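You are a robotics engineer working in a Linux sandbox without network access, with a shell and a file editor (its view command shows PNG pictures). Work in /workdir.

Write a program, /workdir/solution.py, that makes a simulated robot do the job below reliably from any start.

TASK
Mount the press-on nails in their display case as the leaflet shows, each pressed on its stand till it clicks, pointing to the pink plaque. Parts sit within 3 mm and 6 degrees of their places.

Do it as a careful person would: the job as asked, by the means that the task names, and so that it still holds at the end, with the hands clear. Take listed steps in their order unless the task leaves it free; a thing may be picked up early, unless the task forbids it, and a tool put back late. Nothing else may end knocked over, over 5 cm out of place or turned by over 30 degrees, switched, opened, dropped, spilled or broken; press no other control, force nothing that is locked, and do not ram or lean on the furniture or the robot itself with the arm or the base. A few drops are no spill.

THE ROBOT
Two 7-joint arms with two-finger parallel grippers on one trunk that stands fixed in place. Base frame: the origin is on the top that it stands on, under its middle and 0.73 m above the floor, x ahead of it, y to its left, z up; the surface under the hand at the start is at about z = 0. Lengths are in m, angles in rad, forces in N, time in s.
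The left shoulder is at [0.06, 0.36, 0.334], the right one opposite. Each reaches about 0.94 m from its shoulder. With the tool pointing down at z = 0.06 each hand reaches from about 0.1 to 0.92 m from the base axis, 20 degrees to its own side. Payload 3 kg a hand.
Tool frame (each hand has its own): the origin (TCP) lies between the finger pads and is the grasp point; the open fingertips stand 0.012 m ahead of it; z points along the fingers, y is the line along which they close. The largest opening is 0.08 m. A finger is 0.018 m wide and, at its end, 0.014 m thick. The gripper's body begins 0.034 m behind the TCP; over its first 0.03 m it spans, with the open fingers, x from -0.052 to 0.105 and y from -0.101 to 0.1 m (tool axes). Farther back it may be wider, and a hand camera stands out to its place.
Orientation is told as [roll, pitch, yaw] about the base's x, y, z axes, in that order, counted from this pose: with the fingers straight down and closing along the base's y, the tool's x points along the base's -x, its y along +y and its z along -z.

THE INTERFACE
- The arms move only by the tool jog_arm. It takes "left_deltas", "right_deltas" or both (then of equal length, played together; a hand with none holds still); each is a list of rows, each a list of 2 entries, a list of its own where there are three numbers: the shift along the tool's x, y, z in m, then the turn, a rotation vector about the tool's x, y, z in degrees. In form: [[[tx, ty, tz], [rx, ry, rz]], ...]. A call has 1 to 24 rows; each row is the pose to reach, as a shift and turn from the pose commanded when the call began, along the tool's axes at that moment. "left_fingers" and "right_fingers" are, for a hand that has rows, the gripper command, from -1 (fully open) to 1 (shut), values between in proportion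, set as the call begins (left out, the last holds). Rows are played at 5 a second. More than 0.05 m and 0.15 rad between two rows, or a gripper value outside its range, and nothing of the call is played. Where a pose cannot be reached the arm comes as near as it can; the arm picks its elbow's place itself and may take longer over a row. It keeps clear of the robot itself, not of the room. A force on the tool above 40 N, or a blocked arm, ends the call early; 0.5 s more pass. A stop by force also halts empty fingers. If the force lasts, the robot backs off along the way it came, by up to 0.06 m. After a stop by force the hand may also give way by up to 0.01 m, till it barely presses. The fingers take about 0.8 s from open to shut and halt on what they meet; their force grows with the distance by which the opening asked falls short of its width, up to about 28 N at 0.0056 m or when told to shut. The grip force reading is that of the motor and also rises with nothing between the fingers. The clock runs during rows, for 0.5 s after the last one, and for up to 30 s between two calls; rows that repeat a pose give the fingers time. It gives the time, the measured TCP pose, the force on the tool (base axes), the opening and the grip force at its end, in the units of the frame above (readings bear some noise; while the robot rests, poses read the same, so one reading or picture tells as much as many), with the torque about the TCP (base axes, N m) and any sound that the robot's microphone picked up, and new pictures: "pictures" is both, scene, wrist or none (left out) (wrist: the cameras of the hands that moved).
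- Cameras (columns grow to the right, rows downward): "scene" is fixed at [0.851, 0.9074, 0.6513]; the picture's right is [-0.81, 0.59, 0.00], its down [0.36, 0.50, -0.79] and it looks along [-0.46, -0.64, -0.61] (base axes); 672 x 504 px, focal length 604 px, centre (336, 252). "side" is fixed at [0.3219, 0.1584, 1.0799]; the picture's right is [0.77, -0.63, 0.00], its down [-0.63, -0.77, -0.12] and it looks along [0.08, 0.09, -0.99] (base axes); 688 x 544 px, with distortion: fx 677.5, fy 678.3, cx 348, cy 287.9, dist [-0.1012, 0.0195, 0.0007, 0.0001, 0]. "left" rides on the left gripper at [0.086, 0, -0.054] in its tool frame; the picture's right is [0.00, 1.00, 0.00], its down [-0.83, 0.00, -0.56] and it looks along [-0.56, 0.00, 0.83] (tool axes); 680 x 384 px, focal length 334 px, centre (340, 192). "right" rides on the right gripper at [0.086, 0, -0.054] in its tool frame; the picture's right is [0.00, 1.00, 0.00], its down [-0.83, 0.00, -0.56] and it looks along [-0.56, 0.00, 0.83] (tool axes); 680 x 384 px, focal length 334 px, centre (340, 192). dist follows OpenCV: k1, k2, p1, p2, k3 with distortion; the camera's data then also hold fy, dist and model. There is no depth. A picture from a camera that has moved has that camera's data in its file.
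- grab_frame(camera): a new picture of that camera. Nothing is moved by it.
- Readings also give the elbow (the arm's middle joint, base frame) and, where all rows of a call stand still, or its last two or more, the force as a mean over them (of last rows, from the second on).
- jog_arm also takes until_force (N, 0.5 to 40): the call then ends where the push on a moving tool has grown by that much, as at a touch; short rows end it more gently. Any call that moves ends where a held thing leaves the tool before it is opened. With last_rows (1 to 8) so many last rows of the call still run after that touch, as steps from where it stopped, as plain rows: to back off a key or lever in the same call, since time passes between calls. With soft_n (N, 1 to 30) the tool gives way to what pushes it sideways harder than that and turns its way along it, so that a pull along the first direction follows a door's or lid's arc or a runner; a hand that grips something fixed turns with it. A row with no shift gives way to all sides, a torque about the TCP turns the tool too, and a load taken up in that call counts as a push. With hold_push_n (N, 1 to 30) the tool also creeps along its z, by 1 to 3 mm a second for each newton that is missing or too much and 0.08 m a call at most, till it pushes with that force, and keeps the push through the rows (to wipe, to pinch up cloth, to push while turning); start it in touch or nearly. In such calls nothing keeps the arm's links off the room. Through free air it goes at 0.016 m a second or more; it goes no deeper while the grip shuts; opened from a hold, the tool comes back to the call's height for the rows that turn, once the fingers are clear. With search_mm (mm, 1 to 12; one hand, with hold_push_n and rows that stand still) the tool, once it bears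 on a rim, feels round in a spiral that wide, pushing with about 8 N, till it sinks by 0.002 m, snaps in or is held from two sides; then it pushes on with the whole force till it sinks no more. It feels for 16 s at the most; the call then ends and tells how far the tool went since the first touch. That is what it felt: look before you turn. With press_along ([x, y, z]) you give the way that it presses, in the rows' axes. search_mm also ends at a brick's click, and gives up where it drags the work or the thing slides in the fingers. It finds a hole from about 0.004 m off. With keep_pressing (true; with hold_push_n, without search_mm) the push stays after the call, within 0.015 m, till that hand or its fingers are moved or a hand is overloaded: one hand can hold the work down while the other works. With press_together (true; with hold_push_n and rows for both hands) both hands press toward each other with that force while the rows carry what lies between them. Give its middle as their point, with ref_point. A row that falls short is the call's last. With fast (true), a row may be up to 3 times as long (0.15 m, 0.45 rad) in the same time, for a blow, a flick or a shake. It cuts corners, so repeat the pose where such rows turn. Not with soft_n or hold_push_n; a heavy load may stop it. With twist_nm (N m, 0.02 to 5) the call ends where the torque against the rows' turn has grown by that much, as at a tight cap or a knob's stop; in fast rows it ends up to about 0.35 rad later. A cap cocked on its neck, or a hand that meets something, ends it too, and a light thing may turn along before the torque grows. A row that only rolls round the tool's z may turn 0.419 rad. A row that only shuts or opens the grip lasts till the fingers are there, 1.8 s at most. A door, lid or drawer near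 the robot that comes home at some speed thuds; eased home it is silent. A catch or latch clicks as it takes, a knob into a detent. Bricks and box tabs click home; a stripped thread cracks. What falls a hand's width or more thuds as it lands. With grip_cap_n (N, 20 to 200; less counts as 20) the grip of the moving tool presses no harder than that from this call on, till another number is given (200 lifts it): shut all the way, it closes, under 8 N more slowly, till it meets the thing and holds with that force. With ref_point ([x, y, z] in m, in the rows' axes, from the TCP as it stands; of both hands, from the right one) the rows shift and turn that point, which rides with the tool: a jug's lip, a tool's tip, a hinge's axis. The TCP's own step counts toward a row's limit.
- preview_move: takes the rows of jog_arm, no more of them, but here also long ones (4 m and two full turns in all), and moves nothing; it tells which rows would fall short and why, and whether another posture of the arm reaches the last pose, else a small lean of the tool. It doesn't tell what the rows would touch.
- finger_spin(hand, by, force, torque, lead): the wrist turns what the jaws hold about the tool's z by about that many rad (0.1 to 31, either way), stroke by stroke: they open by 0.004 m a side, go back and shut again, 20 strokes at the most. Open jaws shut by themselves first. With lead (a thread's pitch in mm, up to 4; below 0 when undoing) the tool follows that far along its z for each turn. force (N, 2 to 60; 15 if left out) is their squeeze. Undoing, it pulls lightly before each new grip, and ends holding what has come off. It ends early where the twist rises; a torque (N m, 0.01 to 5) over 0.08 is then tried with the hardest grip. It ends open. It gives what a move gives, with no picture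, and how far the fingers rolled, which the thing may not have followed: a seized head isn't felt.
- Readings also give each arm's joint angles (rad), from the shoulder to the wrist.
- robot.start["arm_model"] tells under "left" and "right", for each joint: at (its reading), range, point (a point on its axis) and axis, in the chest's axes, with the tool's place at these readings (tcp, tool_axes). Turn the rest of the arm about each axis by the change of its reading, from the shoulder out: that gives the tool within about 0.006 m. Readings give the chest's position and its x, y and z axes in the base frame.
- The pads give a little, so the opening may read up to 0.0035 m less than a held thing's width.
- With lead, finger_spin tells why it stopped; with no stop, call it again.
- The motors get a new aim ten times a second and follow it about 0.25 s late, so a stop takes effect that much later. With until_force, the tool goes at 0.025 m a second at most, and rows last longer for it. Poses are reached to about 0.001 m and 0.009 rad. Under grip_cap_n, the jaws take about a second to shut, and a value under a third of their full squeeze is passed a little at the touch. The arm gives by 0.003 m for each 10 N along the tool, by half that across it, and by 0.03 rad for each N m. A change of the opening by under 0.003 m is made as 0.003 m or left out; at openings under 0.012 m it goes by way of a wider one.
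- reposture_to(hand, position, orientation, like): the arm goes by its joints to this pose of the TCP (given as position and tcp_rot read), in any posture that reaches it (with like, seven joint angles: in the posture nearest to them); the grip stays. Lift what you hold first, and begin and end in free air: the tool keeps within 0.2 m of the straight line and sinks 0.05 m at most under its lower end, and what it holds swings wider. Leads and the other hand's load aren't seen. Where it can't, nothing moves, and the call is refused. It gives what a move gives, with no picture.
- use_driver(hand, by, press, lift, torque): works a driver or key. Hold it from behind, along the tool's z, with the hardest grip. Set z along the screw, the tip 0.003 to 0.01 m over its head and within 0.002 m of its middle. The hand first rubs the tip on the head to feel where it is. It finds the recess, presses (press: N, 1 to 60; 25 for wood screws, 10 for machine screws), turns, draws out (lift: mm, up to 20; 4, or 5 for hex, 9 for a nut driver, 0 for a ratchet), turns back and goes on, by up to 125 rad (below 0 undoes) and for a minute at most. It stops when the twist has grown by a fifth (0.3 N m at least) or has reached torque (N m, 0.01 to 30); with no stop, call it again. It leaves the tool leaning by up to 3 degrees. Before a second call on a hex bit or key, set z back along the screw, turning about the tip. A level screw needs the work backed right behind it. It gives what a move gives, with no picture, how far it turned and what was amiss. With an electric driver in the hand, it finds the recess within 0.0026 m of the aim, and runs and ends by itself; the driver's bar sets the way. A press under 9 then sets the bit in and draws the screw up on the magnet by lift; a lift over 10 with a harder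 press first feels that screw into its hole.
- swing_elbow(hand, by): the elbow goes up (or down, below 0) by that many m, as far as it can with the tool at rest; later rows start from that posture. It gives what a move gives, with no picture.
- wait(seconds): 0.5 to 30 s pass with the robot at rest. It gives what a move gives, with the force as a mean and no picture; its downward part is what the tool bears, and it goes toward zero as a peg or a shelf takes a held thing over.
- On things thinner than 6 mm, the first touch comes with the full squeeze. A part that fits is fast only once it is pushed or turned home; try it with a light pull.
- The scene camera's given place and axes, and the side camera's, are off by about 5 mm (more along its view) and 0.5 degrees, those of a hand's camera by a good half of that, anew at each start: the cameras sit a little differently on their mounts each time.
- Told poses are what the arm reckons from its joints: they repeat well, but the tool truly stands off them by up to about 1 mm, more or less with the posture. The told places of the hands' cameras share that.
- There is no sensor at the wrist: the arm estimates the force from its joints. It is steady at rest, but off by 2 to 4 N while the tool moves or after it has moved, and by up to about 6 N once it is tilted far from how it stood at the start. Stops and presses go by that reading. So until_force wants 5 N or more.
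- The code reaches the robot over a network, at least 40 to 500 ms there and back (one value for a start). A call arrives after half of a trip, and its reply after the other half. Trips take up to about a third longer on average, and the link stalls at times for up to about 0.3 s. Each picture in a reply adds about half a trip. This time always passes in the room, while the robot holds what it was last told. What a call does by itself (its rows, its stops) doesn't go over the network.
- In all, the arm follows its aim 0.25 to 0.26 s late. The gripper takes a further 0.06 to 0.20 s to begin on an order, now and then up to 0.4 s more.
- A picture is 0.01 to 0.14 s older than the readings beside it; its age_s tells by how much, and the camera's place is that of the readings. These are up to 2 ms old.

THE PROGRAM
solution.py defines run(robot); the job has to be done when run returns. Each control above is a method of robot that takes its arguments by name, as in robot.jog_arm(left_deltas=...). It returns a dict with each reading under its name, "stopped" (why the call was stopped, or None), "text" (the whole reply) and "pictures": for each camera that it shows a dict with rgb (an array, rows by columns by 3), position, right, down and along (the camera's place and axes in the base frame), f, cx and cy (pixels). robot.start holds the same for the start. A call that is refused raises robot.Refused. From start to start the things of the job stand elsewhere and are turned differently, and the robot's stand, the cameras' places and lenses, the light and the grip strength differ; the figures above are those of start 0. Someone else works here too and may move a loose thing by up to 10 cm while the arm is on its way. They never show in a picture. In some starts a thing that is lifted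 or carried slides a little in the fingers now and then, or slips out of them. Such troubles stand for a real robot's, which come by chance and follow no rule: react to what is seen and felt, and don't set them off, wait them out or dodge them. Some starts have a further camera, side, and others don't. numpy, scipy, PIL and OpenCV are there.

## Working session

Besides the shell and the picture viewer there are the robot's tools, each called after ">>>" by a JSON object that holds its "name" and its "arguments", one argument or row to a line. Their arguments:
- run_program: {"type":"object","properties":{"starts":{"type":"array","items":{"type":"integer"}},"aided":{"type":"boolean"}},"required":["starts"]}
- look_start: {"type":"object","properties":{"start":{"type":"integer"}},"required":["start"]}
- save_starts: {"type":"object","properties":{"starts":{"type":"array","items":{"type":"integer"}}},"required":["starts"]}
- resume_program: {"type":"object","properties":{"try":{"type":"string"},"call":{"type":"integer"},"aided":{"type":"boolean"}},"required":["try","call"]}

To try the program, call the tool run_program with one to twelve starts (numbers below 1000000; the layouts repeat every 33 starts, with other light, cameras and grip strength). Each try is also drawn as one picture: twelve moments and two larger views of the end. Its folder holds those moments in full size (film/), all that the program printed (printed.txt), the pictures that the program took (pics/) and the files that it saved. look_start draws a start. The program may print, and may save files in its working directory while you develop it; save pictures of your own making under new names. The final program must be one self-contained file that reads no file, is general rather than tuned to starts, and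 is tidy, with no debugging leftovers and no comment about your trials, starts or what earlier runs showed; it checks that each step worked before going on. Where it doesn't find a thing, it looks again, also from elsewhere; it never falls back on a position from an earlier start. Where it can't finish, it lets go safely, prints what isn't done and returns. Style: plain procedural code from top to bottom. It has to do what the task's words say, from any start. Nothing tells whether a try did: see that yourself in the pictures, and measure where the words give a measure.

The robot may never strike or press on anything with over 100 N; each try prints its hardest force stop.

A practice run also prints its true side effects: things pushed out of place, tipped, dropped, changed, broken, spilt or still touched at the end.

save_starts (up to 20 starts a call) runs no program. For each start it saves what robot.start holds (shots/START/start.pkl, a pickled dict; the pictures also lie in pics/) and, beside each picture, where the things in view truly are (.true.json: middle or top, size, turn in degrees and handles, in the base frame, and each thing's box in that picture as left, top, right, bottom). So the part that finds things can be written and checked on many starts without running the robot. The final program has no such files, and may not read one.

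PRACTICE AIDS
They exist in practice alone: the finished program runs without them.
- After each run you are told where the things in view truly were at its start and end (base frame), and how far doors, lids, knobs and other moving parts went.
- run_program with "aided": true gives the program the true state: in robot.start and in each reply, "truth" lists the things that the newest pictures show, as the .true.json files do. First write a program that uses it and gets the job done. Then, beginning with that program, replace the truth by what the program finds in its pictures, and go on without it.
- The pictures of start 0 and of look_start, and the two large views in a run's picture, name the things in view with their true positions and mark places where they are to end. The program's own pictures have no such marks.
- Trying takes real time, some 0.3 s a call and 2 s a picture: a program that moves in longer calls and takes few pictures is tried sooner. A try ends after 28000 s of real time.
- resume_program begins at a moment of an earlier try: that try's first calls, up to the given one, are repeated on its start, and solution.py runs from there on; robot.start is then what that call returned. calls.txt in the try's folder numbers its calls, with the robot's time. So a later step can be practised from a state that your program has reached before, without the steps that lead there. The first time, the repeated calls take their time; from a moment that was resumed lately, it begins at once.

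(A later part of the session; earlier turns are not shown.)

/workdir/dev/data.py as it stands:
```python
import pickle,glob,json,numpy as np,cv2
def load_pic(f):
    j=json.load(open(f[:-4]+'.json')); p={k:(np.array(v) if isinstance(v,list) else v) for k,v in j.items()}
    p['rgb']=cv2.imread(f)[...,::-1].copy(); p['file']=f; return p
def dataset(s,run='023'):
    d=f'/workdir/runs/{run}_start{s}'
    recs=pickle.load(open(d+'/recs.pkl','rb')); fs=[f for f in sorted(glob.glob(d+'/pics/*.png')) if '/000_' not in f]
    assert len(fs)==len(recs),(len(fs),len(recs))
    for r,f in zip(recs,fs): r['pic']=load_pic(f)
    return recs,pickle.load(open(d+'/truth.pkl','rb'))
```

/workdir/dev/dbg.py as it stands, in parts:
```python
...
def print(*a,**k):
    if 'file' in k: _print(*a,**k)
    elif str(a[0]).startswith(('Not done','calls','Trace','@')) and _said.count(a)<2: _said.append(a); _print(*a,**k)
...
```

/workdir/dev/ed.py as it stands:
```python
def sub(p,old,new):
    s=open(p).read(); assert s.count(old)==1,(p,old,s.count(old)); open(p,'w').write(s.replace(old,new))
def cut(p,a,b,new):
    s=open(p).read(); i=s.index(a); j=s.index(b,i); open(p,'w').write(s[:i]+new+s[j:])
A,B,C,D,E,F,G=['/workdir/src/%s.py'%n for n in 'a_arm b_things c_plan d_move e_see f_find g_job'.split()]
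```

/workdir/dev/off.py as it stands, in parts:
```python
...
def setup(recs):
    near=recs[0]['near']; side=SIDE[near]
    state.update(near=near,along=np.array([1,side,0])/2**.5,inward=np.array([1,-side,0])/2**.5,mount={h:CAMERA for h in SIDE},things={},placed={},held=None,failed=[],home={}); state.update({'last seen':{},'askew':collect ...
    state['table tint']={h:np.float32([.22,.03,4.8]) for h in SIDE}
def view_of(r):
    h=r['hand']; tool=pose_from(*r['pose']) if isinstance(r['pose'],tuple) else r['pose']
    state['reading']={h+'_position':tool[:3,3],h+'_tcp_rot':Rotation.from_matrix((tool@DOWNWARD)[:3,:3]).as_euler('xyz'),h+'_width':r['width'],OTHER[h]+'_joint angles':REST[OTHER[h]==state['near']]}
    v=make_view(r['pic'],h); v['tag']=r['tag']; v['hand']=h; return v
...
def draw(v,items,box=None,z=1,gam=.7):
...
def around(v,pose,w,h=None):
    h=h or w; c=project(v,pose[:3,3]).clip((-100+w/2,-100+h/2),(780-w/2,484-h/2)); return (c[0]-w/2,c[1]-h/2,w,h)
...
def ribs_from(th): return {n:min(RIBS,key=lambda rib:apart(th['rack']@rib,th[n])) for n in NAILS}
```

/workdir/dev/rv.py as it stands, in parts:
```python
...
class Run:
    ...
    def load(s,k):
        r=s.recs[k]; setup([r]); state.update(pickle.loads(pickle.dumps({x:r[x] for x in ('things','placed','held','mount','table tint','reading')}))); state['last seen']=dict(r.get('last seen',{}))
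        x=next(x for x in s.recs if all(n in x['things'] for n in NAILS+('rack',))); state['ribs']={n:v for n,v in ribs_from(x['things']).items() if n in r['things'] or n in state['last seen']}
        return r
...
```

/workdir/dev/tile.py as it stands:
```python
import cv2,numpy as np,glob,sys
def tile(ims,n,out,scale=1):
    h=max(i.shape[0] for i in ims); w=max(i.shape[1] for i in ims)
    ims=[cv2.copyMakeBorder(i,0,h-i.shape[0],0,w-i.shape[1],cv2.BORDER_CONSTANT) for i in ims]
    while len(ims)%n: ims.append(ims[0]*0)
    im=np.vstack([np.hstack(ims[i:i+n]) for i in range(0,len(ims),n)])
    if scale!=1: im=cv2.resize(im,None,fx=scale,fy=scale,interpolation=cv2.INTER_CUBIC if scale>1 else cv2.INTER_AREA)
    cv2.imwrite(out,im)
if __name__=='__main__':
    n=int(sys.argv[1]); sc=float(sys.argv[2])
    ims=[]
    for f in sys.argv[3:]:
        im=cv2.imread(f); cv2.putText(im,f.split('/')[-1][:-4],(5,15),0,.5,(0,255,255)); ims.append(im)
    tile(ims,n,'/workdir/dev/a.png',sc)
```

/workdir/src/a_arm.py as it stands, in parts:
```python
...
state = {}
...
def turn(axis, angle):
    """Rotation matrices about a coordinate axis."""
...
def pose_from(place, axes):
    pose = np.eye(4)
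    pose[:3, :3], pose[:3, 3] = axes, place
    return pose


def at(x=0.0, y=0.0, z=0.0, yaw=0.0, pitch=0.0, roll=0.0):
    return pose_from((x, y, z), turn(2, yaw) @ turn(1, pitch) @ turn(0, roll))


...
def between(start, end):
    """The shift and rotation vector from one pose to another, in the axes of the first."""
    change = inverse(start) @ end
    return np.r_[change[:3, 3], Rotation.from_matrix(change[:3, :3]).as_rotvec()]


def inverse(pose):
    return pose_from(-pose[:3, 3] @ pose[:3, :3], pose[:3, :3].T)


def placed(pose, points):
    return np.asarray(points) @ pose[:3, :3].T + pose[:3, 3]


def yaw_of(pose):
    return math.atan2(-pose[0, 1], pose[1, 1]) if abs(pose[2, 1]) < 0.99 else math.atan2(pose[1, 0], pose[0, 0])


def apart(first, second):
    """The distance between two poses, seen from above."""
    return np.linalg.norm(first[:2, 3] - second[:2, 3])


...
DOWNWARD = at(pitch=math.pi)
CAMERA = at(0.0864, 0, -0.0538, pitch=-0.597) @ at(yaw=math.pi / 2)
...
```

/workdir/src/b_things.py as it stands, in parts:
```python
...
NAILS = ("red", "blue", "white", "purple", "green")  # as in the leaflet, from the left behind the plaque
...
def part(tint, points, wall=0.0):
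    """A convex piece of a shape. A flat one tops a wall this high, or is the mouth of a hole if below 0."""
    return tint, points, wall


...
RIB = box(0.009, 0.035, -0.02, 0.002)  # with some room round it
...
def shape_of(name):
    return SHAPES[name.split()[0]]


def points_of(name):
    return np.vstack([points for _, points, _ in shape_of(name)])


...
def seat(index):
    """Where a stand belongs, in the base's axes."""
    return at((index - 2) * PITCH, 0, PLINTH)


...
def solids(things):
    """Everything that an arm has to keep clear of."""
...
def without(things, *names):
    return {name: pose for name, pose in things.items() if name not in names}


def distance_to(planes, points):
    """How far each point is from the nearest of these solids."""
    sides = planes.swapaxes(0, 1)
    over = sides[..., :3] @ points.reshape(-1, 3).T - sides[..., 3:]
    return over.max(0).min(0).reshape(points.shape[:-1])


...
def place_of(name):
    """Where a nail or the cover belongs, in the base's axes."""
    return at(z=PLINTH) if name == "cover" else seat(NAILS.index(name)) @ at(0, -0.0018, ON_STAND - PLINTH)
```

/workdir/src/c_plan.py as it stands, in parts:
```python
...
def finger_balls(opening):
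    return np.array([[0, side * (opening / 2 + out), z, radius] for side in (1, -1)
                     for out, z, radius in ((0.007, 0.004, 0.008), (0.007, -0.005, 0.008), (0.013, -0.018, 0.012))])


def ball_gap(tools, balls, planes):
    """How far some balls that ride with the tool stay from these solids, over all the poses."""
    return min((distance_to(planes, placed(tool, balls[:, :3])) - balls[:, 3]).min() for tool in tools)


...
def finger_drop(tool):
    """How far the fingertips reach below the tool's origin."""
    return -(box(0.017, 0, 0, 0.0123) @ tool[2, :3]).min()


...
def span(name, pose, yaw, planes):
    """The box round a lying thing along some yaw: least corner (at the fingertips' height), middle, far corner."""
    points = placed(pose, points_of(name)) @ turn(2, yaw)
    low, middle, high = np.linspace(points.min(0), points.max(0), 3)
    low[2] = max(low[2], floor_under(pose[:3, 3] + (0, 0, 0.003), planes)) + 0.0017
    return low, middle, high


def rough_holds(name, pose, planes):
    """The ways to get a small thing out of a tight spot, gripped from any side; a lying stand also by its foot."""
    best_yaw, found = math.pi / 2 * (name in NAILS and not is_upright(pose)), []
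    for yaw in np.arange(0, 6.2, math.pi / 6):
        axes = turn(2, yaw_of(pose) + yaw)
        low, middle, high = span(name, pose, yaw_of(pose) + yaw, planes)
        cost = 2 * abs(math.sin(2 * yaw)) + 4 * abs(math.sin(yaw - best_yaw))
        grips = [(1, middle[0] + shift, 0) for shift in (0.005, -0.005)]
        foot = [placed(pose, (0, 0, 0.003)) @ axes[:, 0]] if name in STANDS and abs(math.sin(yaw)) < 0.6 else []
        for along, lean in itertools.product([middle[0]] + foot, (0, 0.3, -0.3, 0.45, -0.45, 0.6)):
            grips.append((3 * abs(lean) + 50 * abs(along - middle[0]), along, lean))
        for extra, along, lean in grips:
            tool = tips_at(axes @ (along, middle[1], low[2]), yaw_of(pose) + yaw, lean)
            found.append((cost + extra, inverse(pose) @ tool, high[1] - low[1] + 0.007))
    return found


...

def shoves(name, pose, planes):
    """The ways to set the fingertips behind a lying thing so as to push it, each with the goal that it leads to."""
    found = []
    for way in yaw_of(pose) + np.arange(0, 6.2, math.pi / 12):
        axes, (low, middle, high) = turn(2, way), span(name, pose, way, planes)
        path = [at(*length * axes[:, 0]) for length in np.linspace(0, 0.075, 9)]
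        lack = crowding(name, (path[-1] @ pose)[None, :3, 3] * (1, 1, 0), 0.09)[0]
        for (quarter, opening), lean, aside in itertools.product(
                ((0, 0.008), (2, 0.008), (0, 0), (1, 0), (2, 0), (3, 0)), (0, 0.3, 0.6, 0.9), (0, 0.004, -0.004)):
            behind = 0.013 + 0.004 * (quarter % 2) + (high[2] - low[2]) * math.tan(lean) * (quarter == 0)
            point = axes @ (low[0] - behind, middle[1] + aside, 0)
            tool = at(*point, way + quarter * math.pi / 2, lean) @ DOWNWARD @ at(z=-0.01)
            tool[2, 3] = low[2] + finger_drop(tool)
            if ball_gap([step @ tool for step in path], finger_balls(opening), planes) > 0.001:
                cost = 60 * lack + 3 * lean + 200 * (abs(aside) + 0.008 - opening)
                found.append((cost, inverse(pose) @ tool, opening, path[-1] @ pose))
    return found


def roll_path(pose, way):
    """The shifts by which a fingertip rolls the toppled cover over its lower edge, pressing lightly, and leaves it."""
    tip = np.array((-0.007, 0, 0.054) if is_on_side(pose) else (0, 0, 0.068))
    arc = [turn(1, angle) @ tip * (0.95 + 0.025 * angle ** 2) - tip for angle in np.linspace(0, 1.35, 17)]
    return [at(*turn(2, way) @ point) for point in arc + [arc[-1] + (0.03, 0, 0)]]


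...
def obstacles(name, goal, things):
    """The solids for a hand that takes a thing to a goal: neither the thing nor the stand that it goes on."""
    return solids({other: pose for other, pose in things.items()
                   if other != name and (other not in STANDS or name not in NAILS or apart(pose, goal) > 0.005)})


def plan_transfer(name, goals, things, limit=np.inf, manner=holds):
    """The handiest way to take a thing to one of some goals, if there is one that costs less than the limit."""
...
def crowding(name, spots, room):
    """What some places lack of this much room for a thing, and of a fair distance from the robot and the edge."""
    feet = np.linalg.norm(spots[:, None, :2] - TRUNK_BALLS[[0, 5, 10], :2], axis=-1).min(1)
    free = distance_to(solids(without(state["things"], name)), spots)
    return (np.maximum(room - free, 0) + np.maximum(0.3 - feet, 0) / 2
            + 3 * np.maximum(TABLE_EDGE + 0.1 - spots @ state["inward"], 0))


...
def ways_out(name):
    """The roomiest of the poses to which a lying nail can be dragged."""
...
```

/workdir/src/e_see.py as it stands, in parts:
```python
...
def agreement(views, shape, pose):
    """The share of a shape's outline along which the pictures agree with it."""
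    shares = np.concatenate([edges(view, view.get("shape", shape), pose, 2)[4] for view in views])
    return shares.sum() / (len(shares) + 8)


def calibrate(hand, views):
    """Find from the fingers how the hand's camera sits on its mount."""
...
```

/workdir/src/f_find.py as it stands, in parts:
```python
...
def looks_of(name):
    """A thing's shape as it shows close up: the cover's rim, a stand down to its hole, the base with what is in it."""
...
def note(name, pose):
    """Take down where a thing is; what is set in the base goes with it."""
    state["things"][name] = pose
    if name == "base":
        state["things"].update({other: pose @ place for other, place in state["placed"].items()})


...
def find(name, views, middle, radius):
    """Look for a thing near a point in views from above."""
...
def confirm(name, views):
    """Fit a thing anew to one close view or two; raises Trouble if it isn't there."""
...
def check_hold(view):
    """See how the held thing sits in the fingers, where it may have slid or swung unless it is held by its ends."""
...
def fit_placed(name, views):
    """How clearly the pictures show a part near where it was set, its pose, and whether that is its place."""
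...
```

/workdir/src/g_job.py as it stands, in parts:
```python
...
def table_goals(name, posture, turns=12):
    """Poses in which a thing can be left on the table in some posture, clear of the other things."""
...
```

View /tmp/v.png

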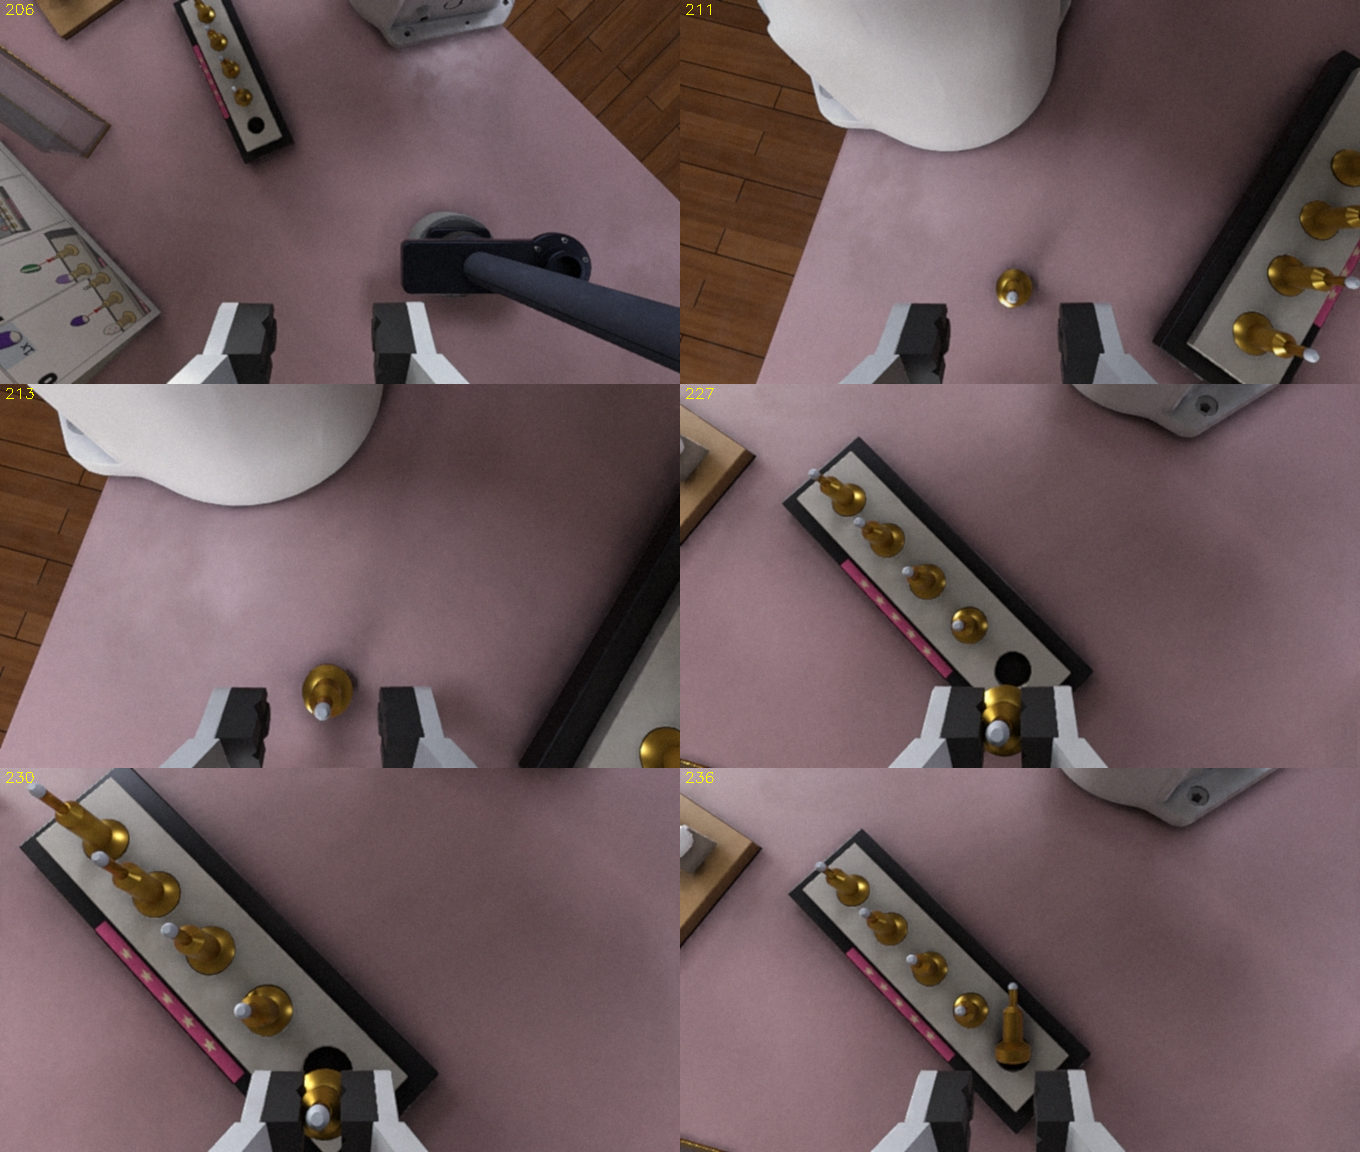

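```bash
cd /workdir/dev && cat > raw.py <<'E'
# views from the pictures of a run without logs
from off import *
import json
NOM=CAMERA
class Raw:
    def __init__(s,name,near):
        s.d='/workdir/runs/'+name; setup([{'near':near}]); s.files={int(f.split('/')[-1].split('_')[0]):f for f in glob.glob(s.d+'/pics/*.png')}
    def view(s,k,width=0.08):
        f=s.files[k]; j=json.load(open(f[:-4]+'.json')); hand=f.split('_')[-1][:-4]
        R=Rotation.from_matrix(np.c_[j['right'],j['down'],j['along']]).as_matrix()
        tool=pose_from(j['position'],R)@inverse(NOM)
        return view_of(dict(hand=hand,pose=tool,width=width,pic=load_pic(f),tag=k))
    def calib(s,hand):
        ks=sorted(k for k,f in s.files.items() if k and hand in f.split('/')[-1])[:3]
        return ks,calibrate(hand,[s.view(k,w) for k,w in zip(ks,(0.08,0.012,0.03))])
def save(ims,n=3):
    ims=list(ims); ims+=[0*ims[0]]*(-len(ims)%n)
    cv2.imwrite('/tmp/v.png',np.vstack([np.hstack(ims[i:i+n]) for i in range(0,len(ims),n)]))
E
cat > t711.py <<'E'
from raw import *
r=Raw('065_start711','right'); print(r.calib('right'), r.calib('left'))
th=state['things']; n='stand 4'
vs=[r.view(211,0.034),r.view(213,0.034)]
th[n]=at(0.218,-0.401); confirm(n,vs[:1]); p=confirm(n,vs); print(p[:3,3]*1000)
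tool=at(z=-0.035)@vs[1]['tool']; hold=inverse(p)@tool; print('hold',hold[:3,3]*1000, math.asin(tool[2,0]))
hold=hold@at(y=inverse(hold)[1,3])
th['base']=at(0.272,-0.227,0,math.radians(113)); state['placed']={'stand %d'%i:seat(i) for i in range(4)}
ims=[]
v1,v2=r.view(227,0.0105),r.view(230,0.0105)
state['held']={'hand':'right','name':n,'hold':hold,'as taken':hold,'width':0.0105,'rest':p}
for v,views in ((v1,[v1]),(v2,[v1,v2])):
    check_hold(v); g=v['tool']@inverse(hold); print('slid',between(g,th[n])*1000, agreement([dict(v,open=v['open nearby'])],looks_of(n),g))
    b=confirm('base',views); print(b[:3,3]*1000, (b@seat(4))[:3,3]*1000, g[:3,3]*1000)
    ims.append(draw(dict(v,open=v['open']*0+1),[(looks_of(n),g)],(260,264,120,120),4))
state['held']=None; state['placed'][n]=seat(4); note('base',th['base'])
v=r.view(236,0.019); b=confirm('base',[v]); print(b[:3,3]*1000,(b@seat(4))[:3,3]*1000,(v['tool']@inverse(hold))[:3,3]*1000)
for m in state['placed']:
    s,pose,ok=fit_placed(m,[v]); print(m,round(s,2),between(th[m],pose)[:3]*1000,ok, [round(agreement([v],[part_],pose),2) for part_ in looks_of(m)])
ims.append(draw(v,[(looks_of(n),pose)],(270,200,120,120),4))
save(ims)
E
python3 t711.py
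```

```text
([7, 9, 12], np.float32(0.3852346)) ([54, 56, 58], np.float32(0.76614594))
[ 217.78 -401.38   -0.06]
hold [ 2.65 -0.84 24.54] 0.7524962500529856
slid [ -0.25   0.04 -10.56   0.29  -3.     0.  ] 0.012664634
[ 272.38 -229.79    0.02] [ 241.58 -160.31   14.03] [ 242.46 -159.24  105.45]
slid [ -0.25   0.04 -10.7    0.17  -2.99   0.  ] 0.04844516
[ 272.26 -230.      0.01] [ 241.43 -160.53   13.99] [ 241.36 -159.63   48.13]
[ 272.21 -229.76    0.07] [ 241.44 -160.26   14.06] [ 242.05 -159.34  113.52]
stand 0 0.67 [-0.13  0.18  0.02] True [np.float32(0.71), np.float32(0.31), np.float32(0.15), np.float32(0.32)]
stand 1 0.66 [ 0.06 -0.21  0.01] True [np.float32(0.7), np.float32(0.33), np.float32(0.06), np.float32(0.13)]
stand 2 0.69 [-0.47  0.57  0.01] True [np.float32(0.79), np.float32(0.14), np.float32(0.0), np.float32(0.33)]
stand 3 0.8 [-0.26 -0.36  0.01] True [np.float32(0.74), np.float32(0.03), np.float32(0.0), np.float32(0.64)]
stand 4 0.34 [-0.14 -0.22  0.01] True [np.float32(0.46), np.float32(0.09), np.float32(0.18), np.float32(0.0)]
```

View /tmp/v.png

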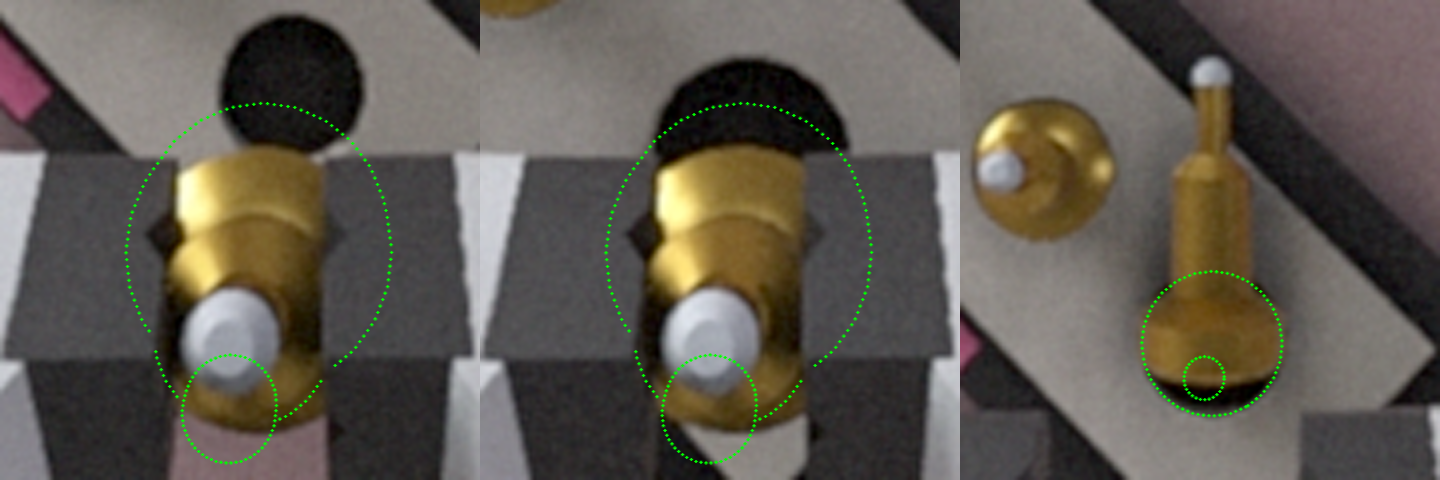

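```bash
cd /workdir && grep -n "log(" src/f_find.py | cut -c1-200; grep -h "placed" runs/058_start*/log.txt | head -5; grep -h "# held\|# hold" runs/058_start*/log.txt | head -5;  grep -h "# lowered" runs/058_start*/log.txt | head -3; ls runs | sed 's/_.*//' | sort -u | tr '\n' ' '
```

```text
111:    log("guesses", name, ["%.2f" % entry[0] for entry in found])
144:    greenness = np.log((view["rgb"][..., 1] + 4) / (view["rgb"][..., 0] + 4))
167:    log("fits", name, ["%.2f" % agreement(views, shape, pose) for pose in fits])
196:        log("found", name, error=(name, pose))
257:    log("confirm", name, "agreement %.2f" % share, "moved", between(guess, pose), error=(name, pose))
275:    log("askew?", "%.2f tilt %.2f width change %.2f" % (max(shares), tilt, 1000 * (view["width"] - state["held"]["width"])))
291:    log("in hand", name, "agreement %.2f %.2f" % (shares[0], max(shares[1:])), "moved", between(guess, pose), error=(name, pose))
325:    log("placed", name, "agreement %.2f" % share, off, error=(name, expected))
# placed stand 3 agreement 0.68 [0.7 0.3 0.0 mm -0.0 -0.0 0.0 deg] | err 0.0 -0.3 0.6 yaw 0 tilt 0 true tilt 0
# placed stand 0 agreement 0.62 [-0.3 0.4 0.0 mm -0.0 0.0 -0.0 deg] | err 0.6 -0.1 1.1 yaw 0 tilt 0 true tilt 0
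# placed stand 1 agreement 0.64 [-0.8 0.5 0.0 mm -0.0 0.0 -0.0 deg] | err -0.0 -1.3 0.7 yaw 0 tilt 0 true tilt 0
# placed stand 3 agreement 0.81 [0.5 0.0 0.0 mm -0.0 -0.0 0.0 deg] | err -0.3 -0.9 1.0 yaw 0 tilt 0 true tilt 0
# placed stand 0 agreement 0.82 [0.2 0.3 0.0 mm 0.0 -0.1 -0.0 deg] | err 1.0 -0.7 1.0 yaw 0 tilt 0 true tilt 0
# lowered (0, 0) [-2.2 0.1 4.5 mm -0.1 -0.1 -0.2 deg]
# lowered (-1, 0) [-3.6 -0.9 5.0 mm 0.1 0.1 0.4 deg]
# lowered (1, 0) [1.5 -0.1 0.1 mm 0.1 0.1 0.4 deg]
004 005 006 007 008 009 010 011 012 013 014 015 016 017 018 019 020 021 022 023 024 025 026 027 028 029 030 031 032 033 034 035 036 037 038 039 040 041 042 043 044 045 046 047 048 049 050 051 052 053 054 055 056 057 058 059 060 061 062 063 064 065 
```

```bash
cd /workdir && grep -h "# in hand" runs/058_start*/log.txt | head -3; cat > dev/st1.py <<'E'
import re,glob,numpy as np,collections
sh=[];sl=[];low=[]
for f in sorted(glob.glob('/workdir/runs/04[4-9]_*/log.txt')+glob.glob('/workdir/runs/05[0-8]_*/log.txt')):
    L=[l for l in open(f) if l.startswith('#')]; last=None; name=None; n=0
    for l in L:
        m=re.match(r'# in hand (\S+(?: \d)?) agreement (\S+) (\S+) moved \[(\S+) (\S+) (\S+) mm.*err (\S+) (\S+) (\S+) yaw \S+ tilt (\S+) true tilt (\S+)',l)
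        if m: name=m[1]; last=(max(float(m[2]),float(m[3])),float(m[6]),[float(m[i]) for i in (7,8,9)],float(m[11])); n=0
        m=re.match(r'# lowered \(.*\) \[(\S+) (\S+) (\S+) mm',l)
        if m:
            n+=1
            if name and 'stand' not in name and name!='cover': low.append((float(m[3]),float(m[1]),f.split('/')[3],name))
        m=re.match(r'# placed (stand \d) agreement (\S+) .*err (\S+) (\S+) (\S+) yaw \S+ tilt \S+ true tilt (\S+)',l)
        if m:
            good=np.linalg.norm([float(m[i]) for i in (3,4,5)])<3.5 and float(m[6])<8
            sh.append((float(m[2]),good,f.split('/')[3],m[6]))
            if name==m[1] and last: sl.append((last,n,good,f.split('/')[3])); last=None
g=np.array([s[0] for s in sh if s[1]]); print(len(g),np.percentile(g,[0,.5,1,2,5,10,50])); print(sorted(s for s in sh if not s[1]))
print(len(sl))
for s in sorted(sl,key=lambda s:s[0][1])[:25]: print(s)
print([s for s in sl if not s[2]])
print(sorted(low)[:15], len(low))
E
python3 dev/st1.py | cut -c1-900
```

```text
# in hand stand 3 agreement 0.51 0.52 moved [-0.2 -0.0 -0.4 mm 0.0 0.1 0.0 deg] | err 1.5 0.0 0.8 yaw 0 tilt 0 true tilt 0
# in hand stand 3 agreement 0.39 0.27 moved [-0.0 0.0 -0.5 mm 0.0 0.0 -0.0 deg] | err 1.8 -0.4 -0.2 yaw 0 tilt 0 true tilt 0
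# in hand stand 0 agreement 0.44 0.44 moved [0.0 0.0 0.0 mm -0.0 0.0 -0.0 deg] | err 1.2 -0.1 0.6 yaw 0 tilt 0 true tilt 0
4223 [0.19   0.2811 0.33   0.38   0.54   0.6    0.73  ]
[(0.0, np.False_, '048_start460', '0'), (0.0, np.False_, '048_start460', '0'), (0.0, np.False_, '048_start460', '0'), (0.03, np.False_, '048_start460', '0'), (0.04, np.False_, '055_start530', '0'), (0.1, np.False_, '055_start530', '0'), (0.41, np.False_, '044_start334', '41'), (0.42, np.False_, '044_start334', '41'), (0.42, np.False_, '044_start334', '41'), (0.42, np.False_, '044_start334', '41'), (0.42, np.False_, '044_start334', '41'), (0.44, np.False_, '044_start334', '41'), (0.52, np.False_, '044_start334', '22')]
741
((0.4, -14.6, [0.3, -0.3, 1.5], 0.0), 1, True, '052_start509')
((0.7, -12.1, [0.3, -0.8, -0.9], 0.0), 3, True, '058_start631')
((0.63, -10.8, [0.6, 0.9, 0.4], 0.0), 1, True, '044_start345')
((0.51, -10.6, [-0.7, 0.3, 0.3], 0.0), 1, True, '049_start476')
((0.23, -4.6, [-0.2, 0.6, -3.8], 0.0), 1, True, '049_start475')
((0.36, -3.2, [-0.2, 0.3, -0.3], 1.0), 3, True, '050_start489')
((0.36, -3.0, [-0.2, -0.2, -1.6], 3.0), 10, True, '052_start513')
((0.68, -3.0, [0.2, -0.2, 1.1], 0.0), 1, True, '052_start515')
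((0.62, -3.0, [-0.6, 0.3, -0.6], 1.0), 1, True, '057_start550')
((0.33, -2.8, [1.1, 1.0, 0.9], 1.0), 3, True, '044_start350')
((0.36, -2.5, [0.5, 0.6, -2.2], 0.0), 3, True, '044_start345')
((0.73, -2.5, [-0.7, 0.4, -1.4], 0.0), 1, True, '052_start511')
((0.21, -2.4, [-0.4, -0.3, -1.4], 0.0), 1, True, '044_start353')
((0.5, -2.4, [0.1, -0.2, 0.9], 0.0), 1, True, '057_start551')
((0.27, -2.3, [0.3, 0.0, 1.4], 0.0), 1, True, '049_start472')
((0.57, -2.3, [1.2, 0.4, 0.2], 0.0), 1, True, '052_start515')
((0.59, -2.3, [0.1, -1.1, -1.7], 0.0), 3, True, '055_start532')
((0.5, -2.2, [1.2, -0.4, -1.2], 0.0), 1, True, '054_start523')
((0.54, -2.1, [0.8, 0.2, -1.1], 1.0), 3, True, '054_start528')
((0.29, -2.1, [-0.8, 0.1, -0.7], 0.0), 1, True, '055_start537')
((0.59, -2.0, [-0.0, -0.3, 0.8], 0.0), 1, True, '052_start514')
((0.49, -2.0, [0.4, 0.4, 1.5], 1.0), 7, True, '058_start664')
((0.18, -1.9, [0.4, -0.9, 0.1], 0.0), 1, True, '049_start472')
((0.23, -1.9, [-1.0, -0.0, -1.3], 0.0), 1, True, '054_start522')
((0.54, -1.9, [0.6, 0.5, -0.6], 0.0), 1, True, '057_start548')
[((0.47, -0.1, [0.0, -0.0, 0.4], 0.0), 1, np.False_, '048_start460')]
[(-3.3, -1.0, '044_start334', 'green'), (-1.4, 0.7, '050_start487', 'green'), (-1.1, 1.0, '050_start486', 'green'), (-1.1, 1.3, '052_start517', 'green'), (-0.9, -0.2, '048_start465', 'blue'), (-0.9, 1.2, '048_start460', 'green'), (-0.5, -0.0, '047_start430', 'purple'), (-0.4, 0.7, '051_start501', 'green'), (-0.4, 1.0, '048_start470', 'green'), (-0.3, -0.3, '052_start519', 'green'), (-0.3, 0.5, '050_start488', 'blue'), (-0.3, 0.5, '055_start541', 'green'), (-0.3, 0.7, '045_start394', 'red'), (-0.2, -0.2, '052_start519', 'white'), (-0.2, -0.1, '044_start356', 'white')] 667
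```

```bash
cd /workdir/dev && cat > t704.py <<'E'
from raw import *
r=Raw('065_start704','right'); print(r.calib('right'))
th=state['things']; R=math.radians
first={'rack':at(0.438,-0.434,0,R(-61)),'red':at(.46,-.396,.03,R(-61)),'blue':at(.412,-.494,.03,R(-61)),'white':at(.376,-.423,.03,R(119)),'purple':at(.485,-.432,.03,R(119)),'green':at(.393,-.459,.03,R(-61))}
state['ribs']=ribs_from(first); state['home']['rack']=first['rack']
th['rack']=at(.457,-.409,0,R(-44)); th['leaflet']=at(.652,-.049,0,R(-40)); th['cover']=at(.636,-.338,0,R(-43))
state['placed']={'stand %d'%i:seat(i) for i in range(5)}; state['placed'].update({n:place_of(n) for n in NAILS[:4]}); state['clicked']=set(NAILS[:4]); note('base',at(.262,-.121,0,R(-65)))
state['last seen']['green']=th['rack']@state['ribs']['green']
if __name__=='__main__':
  ims=[]
  for ks in ((711,713),(719,721)):
    vs=[r.view(k) for k in ks]; th.pop('green',None)
    find('green',vs,state['last seen']['green'][:3,3],0.2); p=th['green']; print(p[:3,3]*1000,math.degrees(yaw_of(p)),p[2,2],agreement(vs,shape_of('green'),p), (inverse(th['rack']@state['ribs']['green'])@p)[:3,3]*1000)
    for v in vs: ims.append(draw(v,[(shape_of('green'),p,(0,0,255))]+[([part('white',RIB)],th['rack']@rib) for rib in state['ribs'].values()],around(v,p,110),5))
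  save(ims,2)
  for m in (holds,rubs,rough_holds,shoves):
    goals=ways_out('green') if m is rubs else table_goals('green',p)
    pl=obstacles('green',goals[0],th); ways=m('green',p,pl)
    print(m.__name__,len(ways),plan_transfer('green',goals,th,manner=m)['cost'], sorted([round(1000*ball_gap([p@w[1]],finger_balls(w[2]),pl),1) for w in ways])[-4:])
E
python3 t704.py
```

```text
([6, 8, 11], np.float32(0.7083443))
[ 430.79 -452.4    13.07] -114.45712867182434 0.9999999999791096 0.6854241 [ 11.3    0.57 -17.13]
[ 430.57 -454.81   13.04] -101.67144129611668 0.9999999998797187 0.6694205 [ 12.81  -1.32 -17.16]
holds 24 inf [np.float64(-6.9), np.float64(-6.9), np.float64(-6.5), np.float64(-6.5)]
rubs 176 5.39513581938813 [np.float64(0.2), np.float64(1.0), np.float64(1.0), np.float64(1.8)]
rough_holds 96 9.226928665916557 [np.float64(-1.0), np.float64(-1.0), np.float64(0.5), np.float64(0.5)]
shoves 1 7.682235312403042 [np.float64(1.6)]
```

View /tmp/v.png

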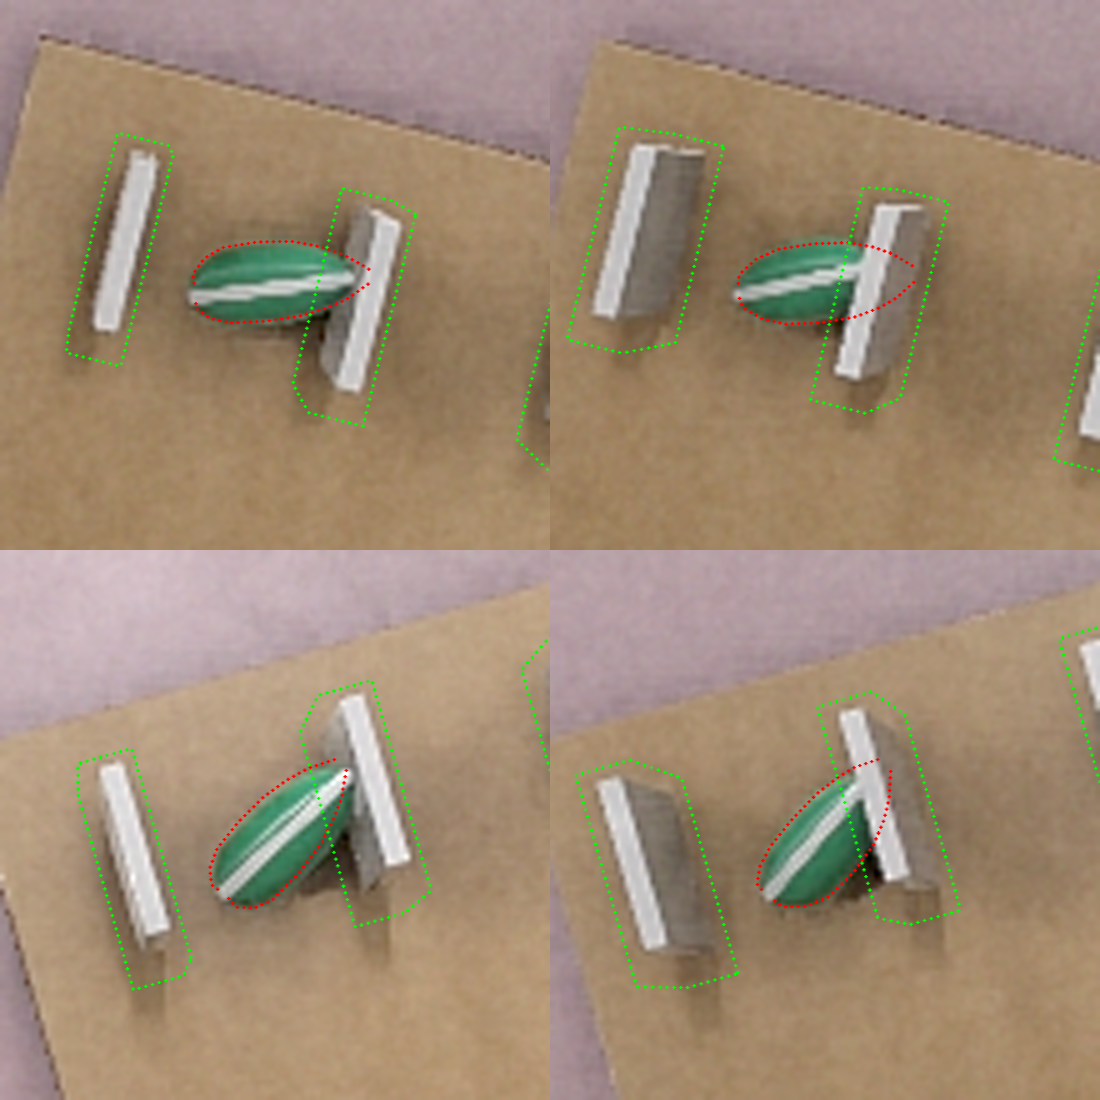

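```bash
cd /workdir/dev && cat > cov2.py <<'E'
from t704 import *
where=sys.argv[1]; N=int(sys.argv[2]); rng=np.random.default_rng(1)
if where=='base': note('base',at(.36,-.15,0,R(-45)))
res=[]; t0=time.time()
while len(res)<N:
    up=rng.random()<.5
    if where=='rack': p=th['rack']@at(rng.uniform(-.06,.06),rng.uniform(-.078,.078),.013,rng.uniform(0,6.28),0 if up else math.pi)
    else: p=th['base']@at(rng.uniform(-.1,.1),rng.uniform(-.022,.022),.024,rng.uniform(0,6.28),0 if up else math.pi)
    th['green']=p; pl=solids(without(th,'green'))
    pts=placed(p,points_of('green')*(.75,.75,1)); pts[:,2]=p[2,3]+.006
    if distance_to(pl,pts).min()<(-.0025 if where=='rack' else 0) or distance_to(pl,p[:3,3]+(0,0,.006))<.003: continue
    c=[]
    for m in (rough_holds,shoves):
        c.append(plan_transfer('green',table_goals('green',p),th,manner=m)['cost'])
    res.append(c)
    if min(c)==np.inf: q=inverse(th[where])@p; print((q[:2,3]*1000).round(),round(math.degrees(yaw_of(q)))%180,end='; ')
res=np.array(res); print('\n',where,'rough %.2f shove %.2f any %.2f both %.2f'%(*(res<np.inf).mean(0),(res.min(1)<np.inf).mean(),(res.max(1)<np.inf).mean()),'%.1f s each'%((time.time()-t0)/N))
E
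export OMP_NUM_THREADS=1; (timeout 550 python3 cov2.py rack 120 > /tmp/a.txt 2>&1 & timeout 550 python3 cov2.py base 120 > /tmp/b.txt 2>&1; wait); cat /tmp/a.txt /tmp/b.txt | cut -c1-1500
```

```text
([6, 8, 11], np.float32(0.7083443))
[-8. 57.] 47; [37. 45.] 149; [ 9. 45.] 1; [ 0. 67.] 84; [-2. 45.] 129; 
 rack rough 0.96 shove 0.78 any 0.96 both 0.78 0.6 s each
([6, 8, 11], np.float32(0.7083443))
[-15.  14.] 147; [ 60. -14.] 29; [-15.   4.] 9; [-16.   7.] 164; [57. -9.] 97; [-22. -12.] 123; [-22.  13.] 38; [ 24. -17.] 41; [61. 13.] 149; [ 17. -19.] 19; [-57.  -8.] 15; [-61. -17.] 142; [-56. -15.] 149; [-21.  -9.] 166; [-16. -10.] 7; [15. 13.] 1; [-57. -14.] 26; [-56.  -7.] 138; [ 67. -12.] 36; [19. 14.] 70; [-56.  -8.] 45; [19.  2.] 57; [ 21. -11.] 20; [-55. -17.] 23; [-19. -10.] 19; [-54.   3.] 152; [ 63. -10.] 83; [16. 13.] 164; [-18.  13.] 38; [-16.   7.] 23; [-64. -20.] 97; [-54. -13.] 170; [20. -2.] 122; [-55.  16.] 26; 
 base rough 0.59 shove 0.59 any 0.72 both 0.47 0.5 s each
```

```bash
cd /workdir/dev && python3 - <<'E'
import sys
sys.path.insert(0,'/workdir/dev')
from ed import *
sub(C, '''        grips = [(1, middle[0] + shift, 0) for shift in (0.005, -0.005)]
''', '''        grips = [(4e4 * shift ** 2, middle[0] + shift, 0) for shift in (0.005, -0.005, 0.009, -0.009)]
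''')
cut(C, 'def shoves(', 'def roll_path(', '''def shoves(name, pose, planes):
    """The ways to set one fingertip or both behind a lying thing so as to push it, each with the goal it leads to."""
    beside = min(state["things"]["base"], state["things"]["rack"], key=lambda other: apart(other, pose))
    fingers = [(quarter, 0, 0) for quarter in range(4)]
    fingers += [(0, 0.008, 0), (2, 0.008, 0), (0, 0.022, 0.018), (0, 0.022, -0.018)]
    found = []
    for way in yaw_of(beside) + np.arange(0, 6.2, math.pi / 12):
        axes, (low, middle, high) = turn(2, way), span(name, pose, way, planes)
        path = np.outer(np.linspace(0, 0.075, 11), axes[:, 0])
        lack = crowding(name, (pose[:3, 3] + path) * (1, 1, 0), 0.09)
        for (quarter, opening, centre), lean, aside in itertools.product(
                fingers, (0, 0.3, 0.6, 0.9, 1.1), (0, 0.004, -0.004, 0.008, -0.008)):
            behind = 0.013 + 0.004 * (quarter % 2) + (high[2] - low[2]) * math.tan(lean) * (quarter == 0)
            point = axes @ (low[0] - behind, middle[1] + centre + aside, 0)
            tool, balls = at(*point, way + quarter * math.pi / 2, lean) @ DOWNWARD @ at(z=-0.01), finger_balls(opening)
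            tool[2, 3] = low[2] + finger_drop(tool)
            room = distance_to(planes, placed(tool, balls[:, :3]) + path[:, None]) - balls[:, 3]
            steps = np.cumprod(room.min(1) > 0.001).sum() - 1
            if steps * 0.0075 > behind + 0.008:
                cost = 60 * lack[steps] + 3 * lean + 6e4 * aside ** 2 + 200 * abs(opening - 0.008) + 2 - 0.2 * steps
                found.append((cost, inverse(pose) @ tool, opening, at(*path[steps]) @ pose))
    return found


''')
E
python3 - <<'E'
from off import *
for q,l in ((0,.9),(2,.9)):
    t=at(0,0,0,q*math.pi/2,l)@DOWNWARD; print(q,l,t[:3,2])
E
export OMP_NUM_THREADS=1; (timeout 550 python3 cov2.py rack 120 > /tmp/a.txt 2>&1 & timeout 550 python3 cov2.py base 120 > /tmp/b.txt 2>&1; wait); cat /tmp/a.txt /tmp/b.txt | cut -c1-1500
```

```text
0 0.9 [-0.78  0.   -0.62]
2 0.9 [ 0.78 -0.   -0.62]
([6, 8, 11], np.float32(0.7083443))

 rack rough 0.97 shove 1.00 any 1.00 both 0.97 0.7 s each
([6, 8, 11], np.float32(0.7083443))
[-15.   4.] 9; [-16.   7.] 164; [-22. -12.] 123; [-57.  -8.] 15; [-21.  -9.] 166; [-16. -10.] 7; [-57. -14.] 26; [-56.  -7.] 138; [-56.  -8.] 45; [19.  2.] 57; [ 21. -11.] 20; [-19. -10.] 19; [-54.   3.] 152; [-16.   7.] 23; [20. -2.] 122; 
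 base rough 0.64 shove 0.81 any 0.88 both 0.57 0.6 s each
```

```bash
cd /workdir/dev && python3 - <<'E'
import sys
sys.path.insert(0,'/workdir/dev')
from ed import *
sub(C, '''    fingers = [(quarter, 0, 0) for quarter in range(4)]
    fingers += [(0, 0.008, 0), (2, 0.008, 0), (0, 0.022, 0.018), (0, 0.022, -0.018)]
''', '''    fingers = [(quarter, 0, 0) for quarter in range(4)] + [(0, 0.008, 0), (2, 0.008, 0)]
    fingers += [(quarter, 0.018, centre) for quarter in (0, 2) for centre in (0.018, -0.018)]
''')
E
export OMP_NUM_THREADS=1; (timeout 550 python3 cov2.py rack 120 > /tmp/a.txt 2>&1 & timeout 550 python3 cov2.py base 120 > /tmp/b.txt 2>&1; wait); cat /tmp/a.txt /tmp/b.txt | cut -c1-1500
```

```text
([6, 8, 11], np.float32(0.7083443))

 rack rough 0.97 shove 1.00 any 1.00 both 0.97 0.8 s each
([6, 8, 11], np.float32(0.7083443))
[-16.   7.] 164; [-22. -12.] 123; [-57.  -8.] 15; [-21.  -9.] 166; [-16. -10.] 7; [-56.  -8.] 45; [19.  2.] 57; [-19. -10.] 19; [-54.   3.] 152; [-16.   7.] 23; [20. -2.] 122; 
 base rough 0.64 shove 0.88 any 0.91 both 0.61 0.7 s each
```

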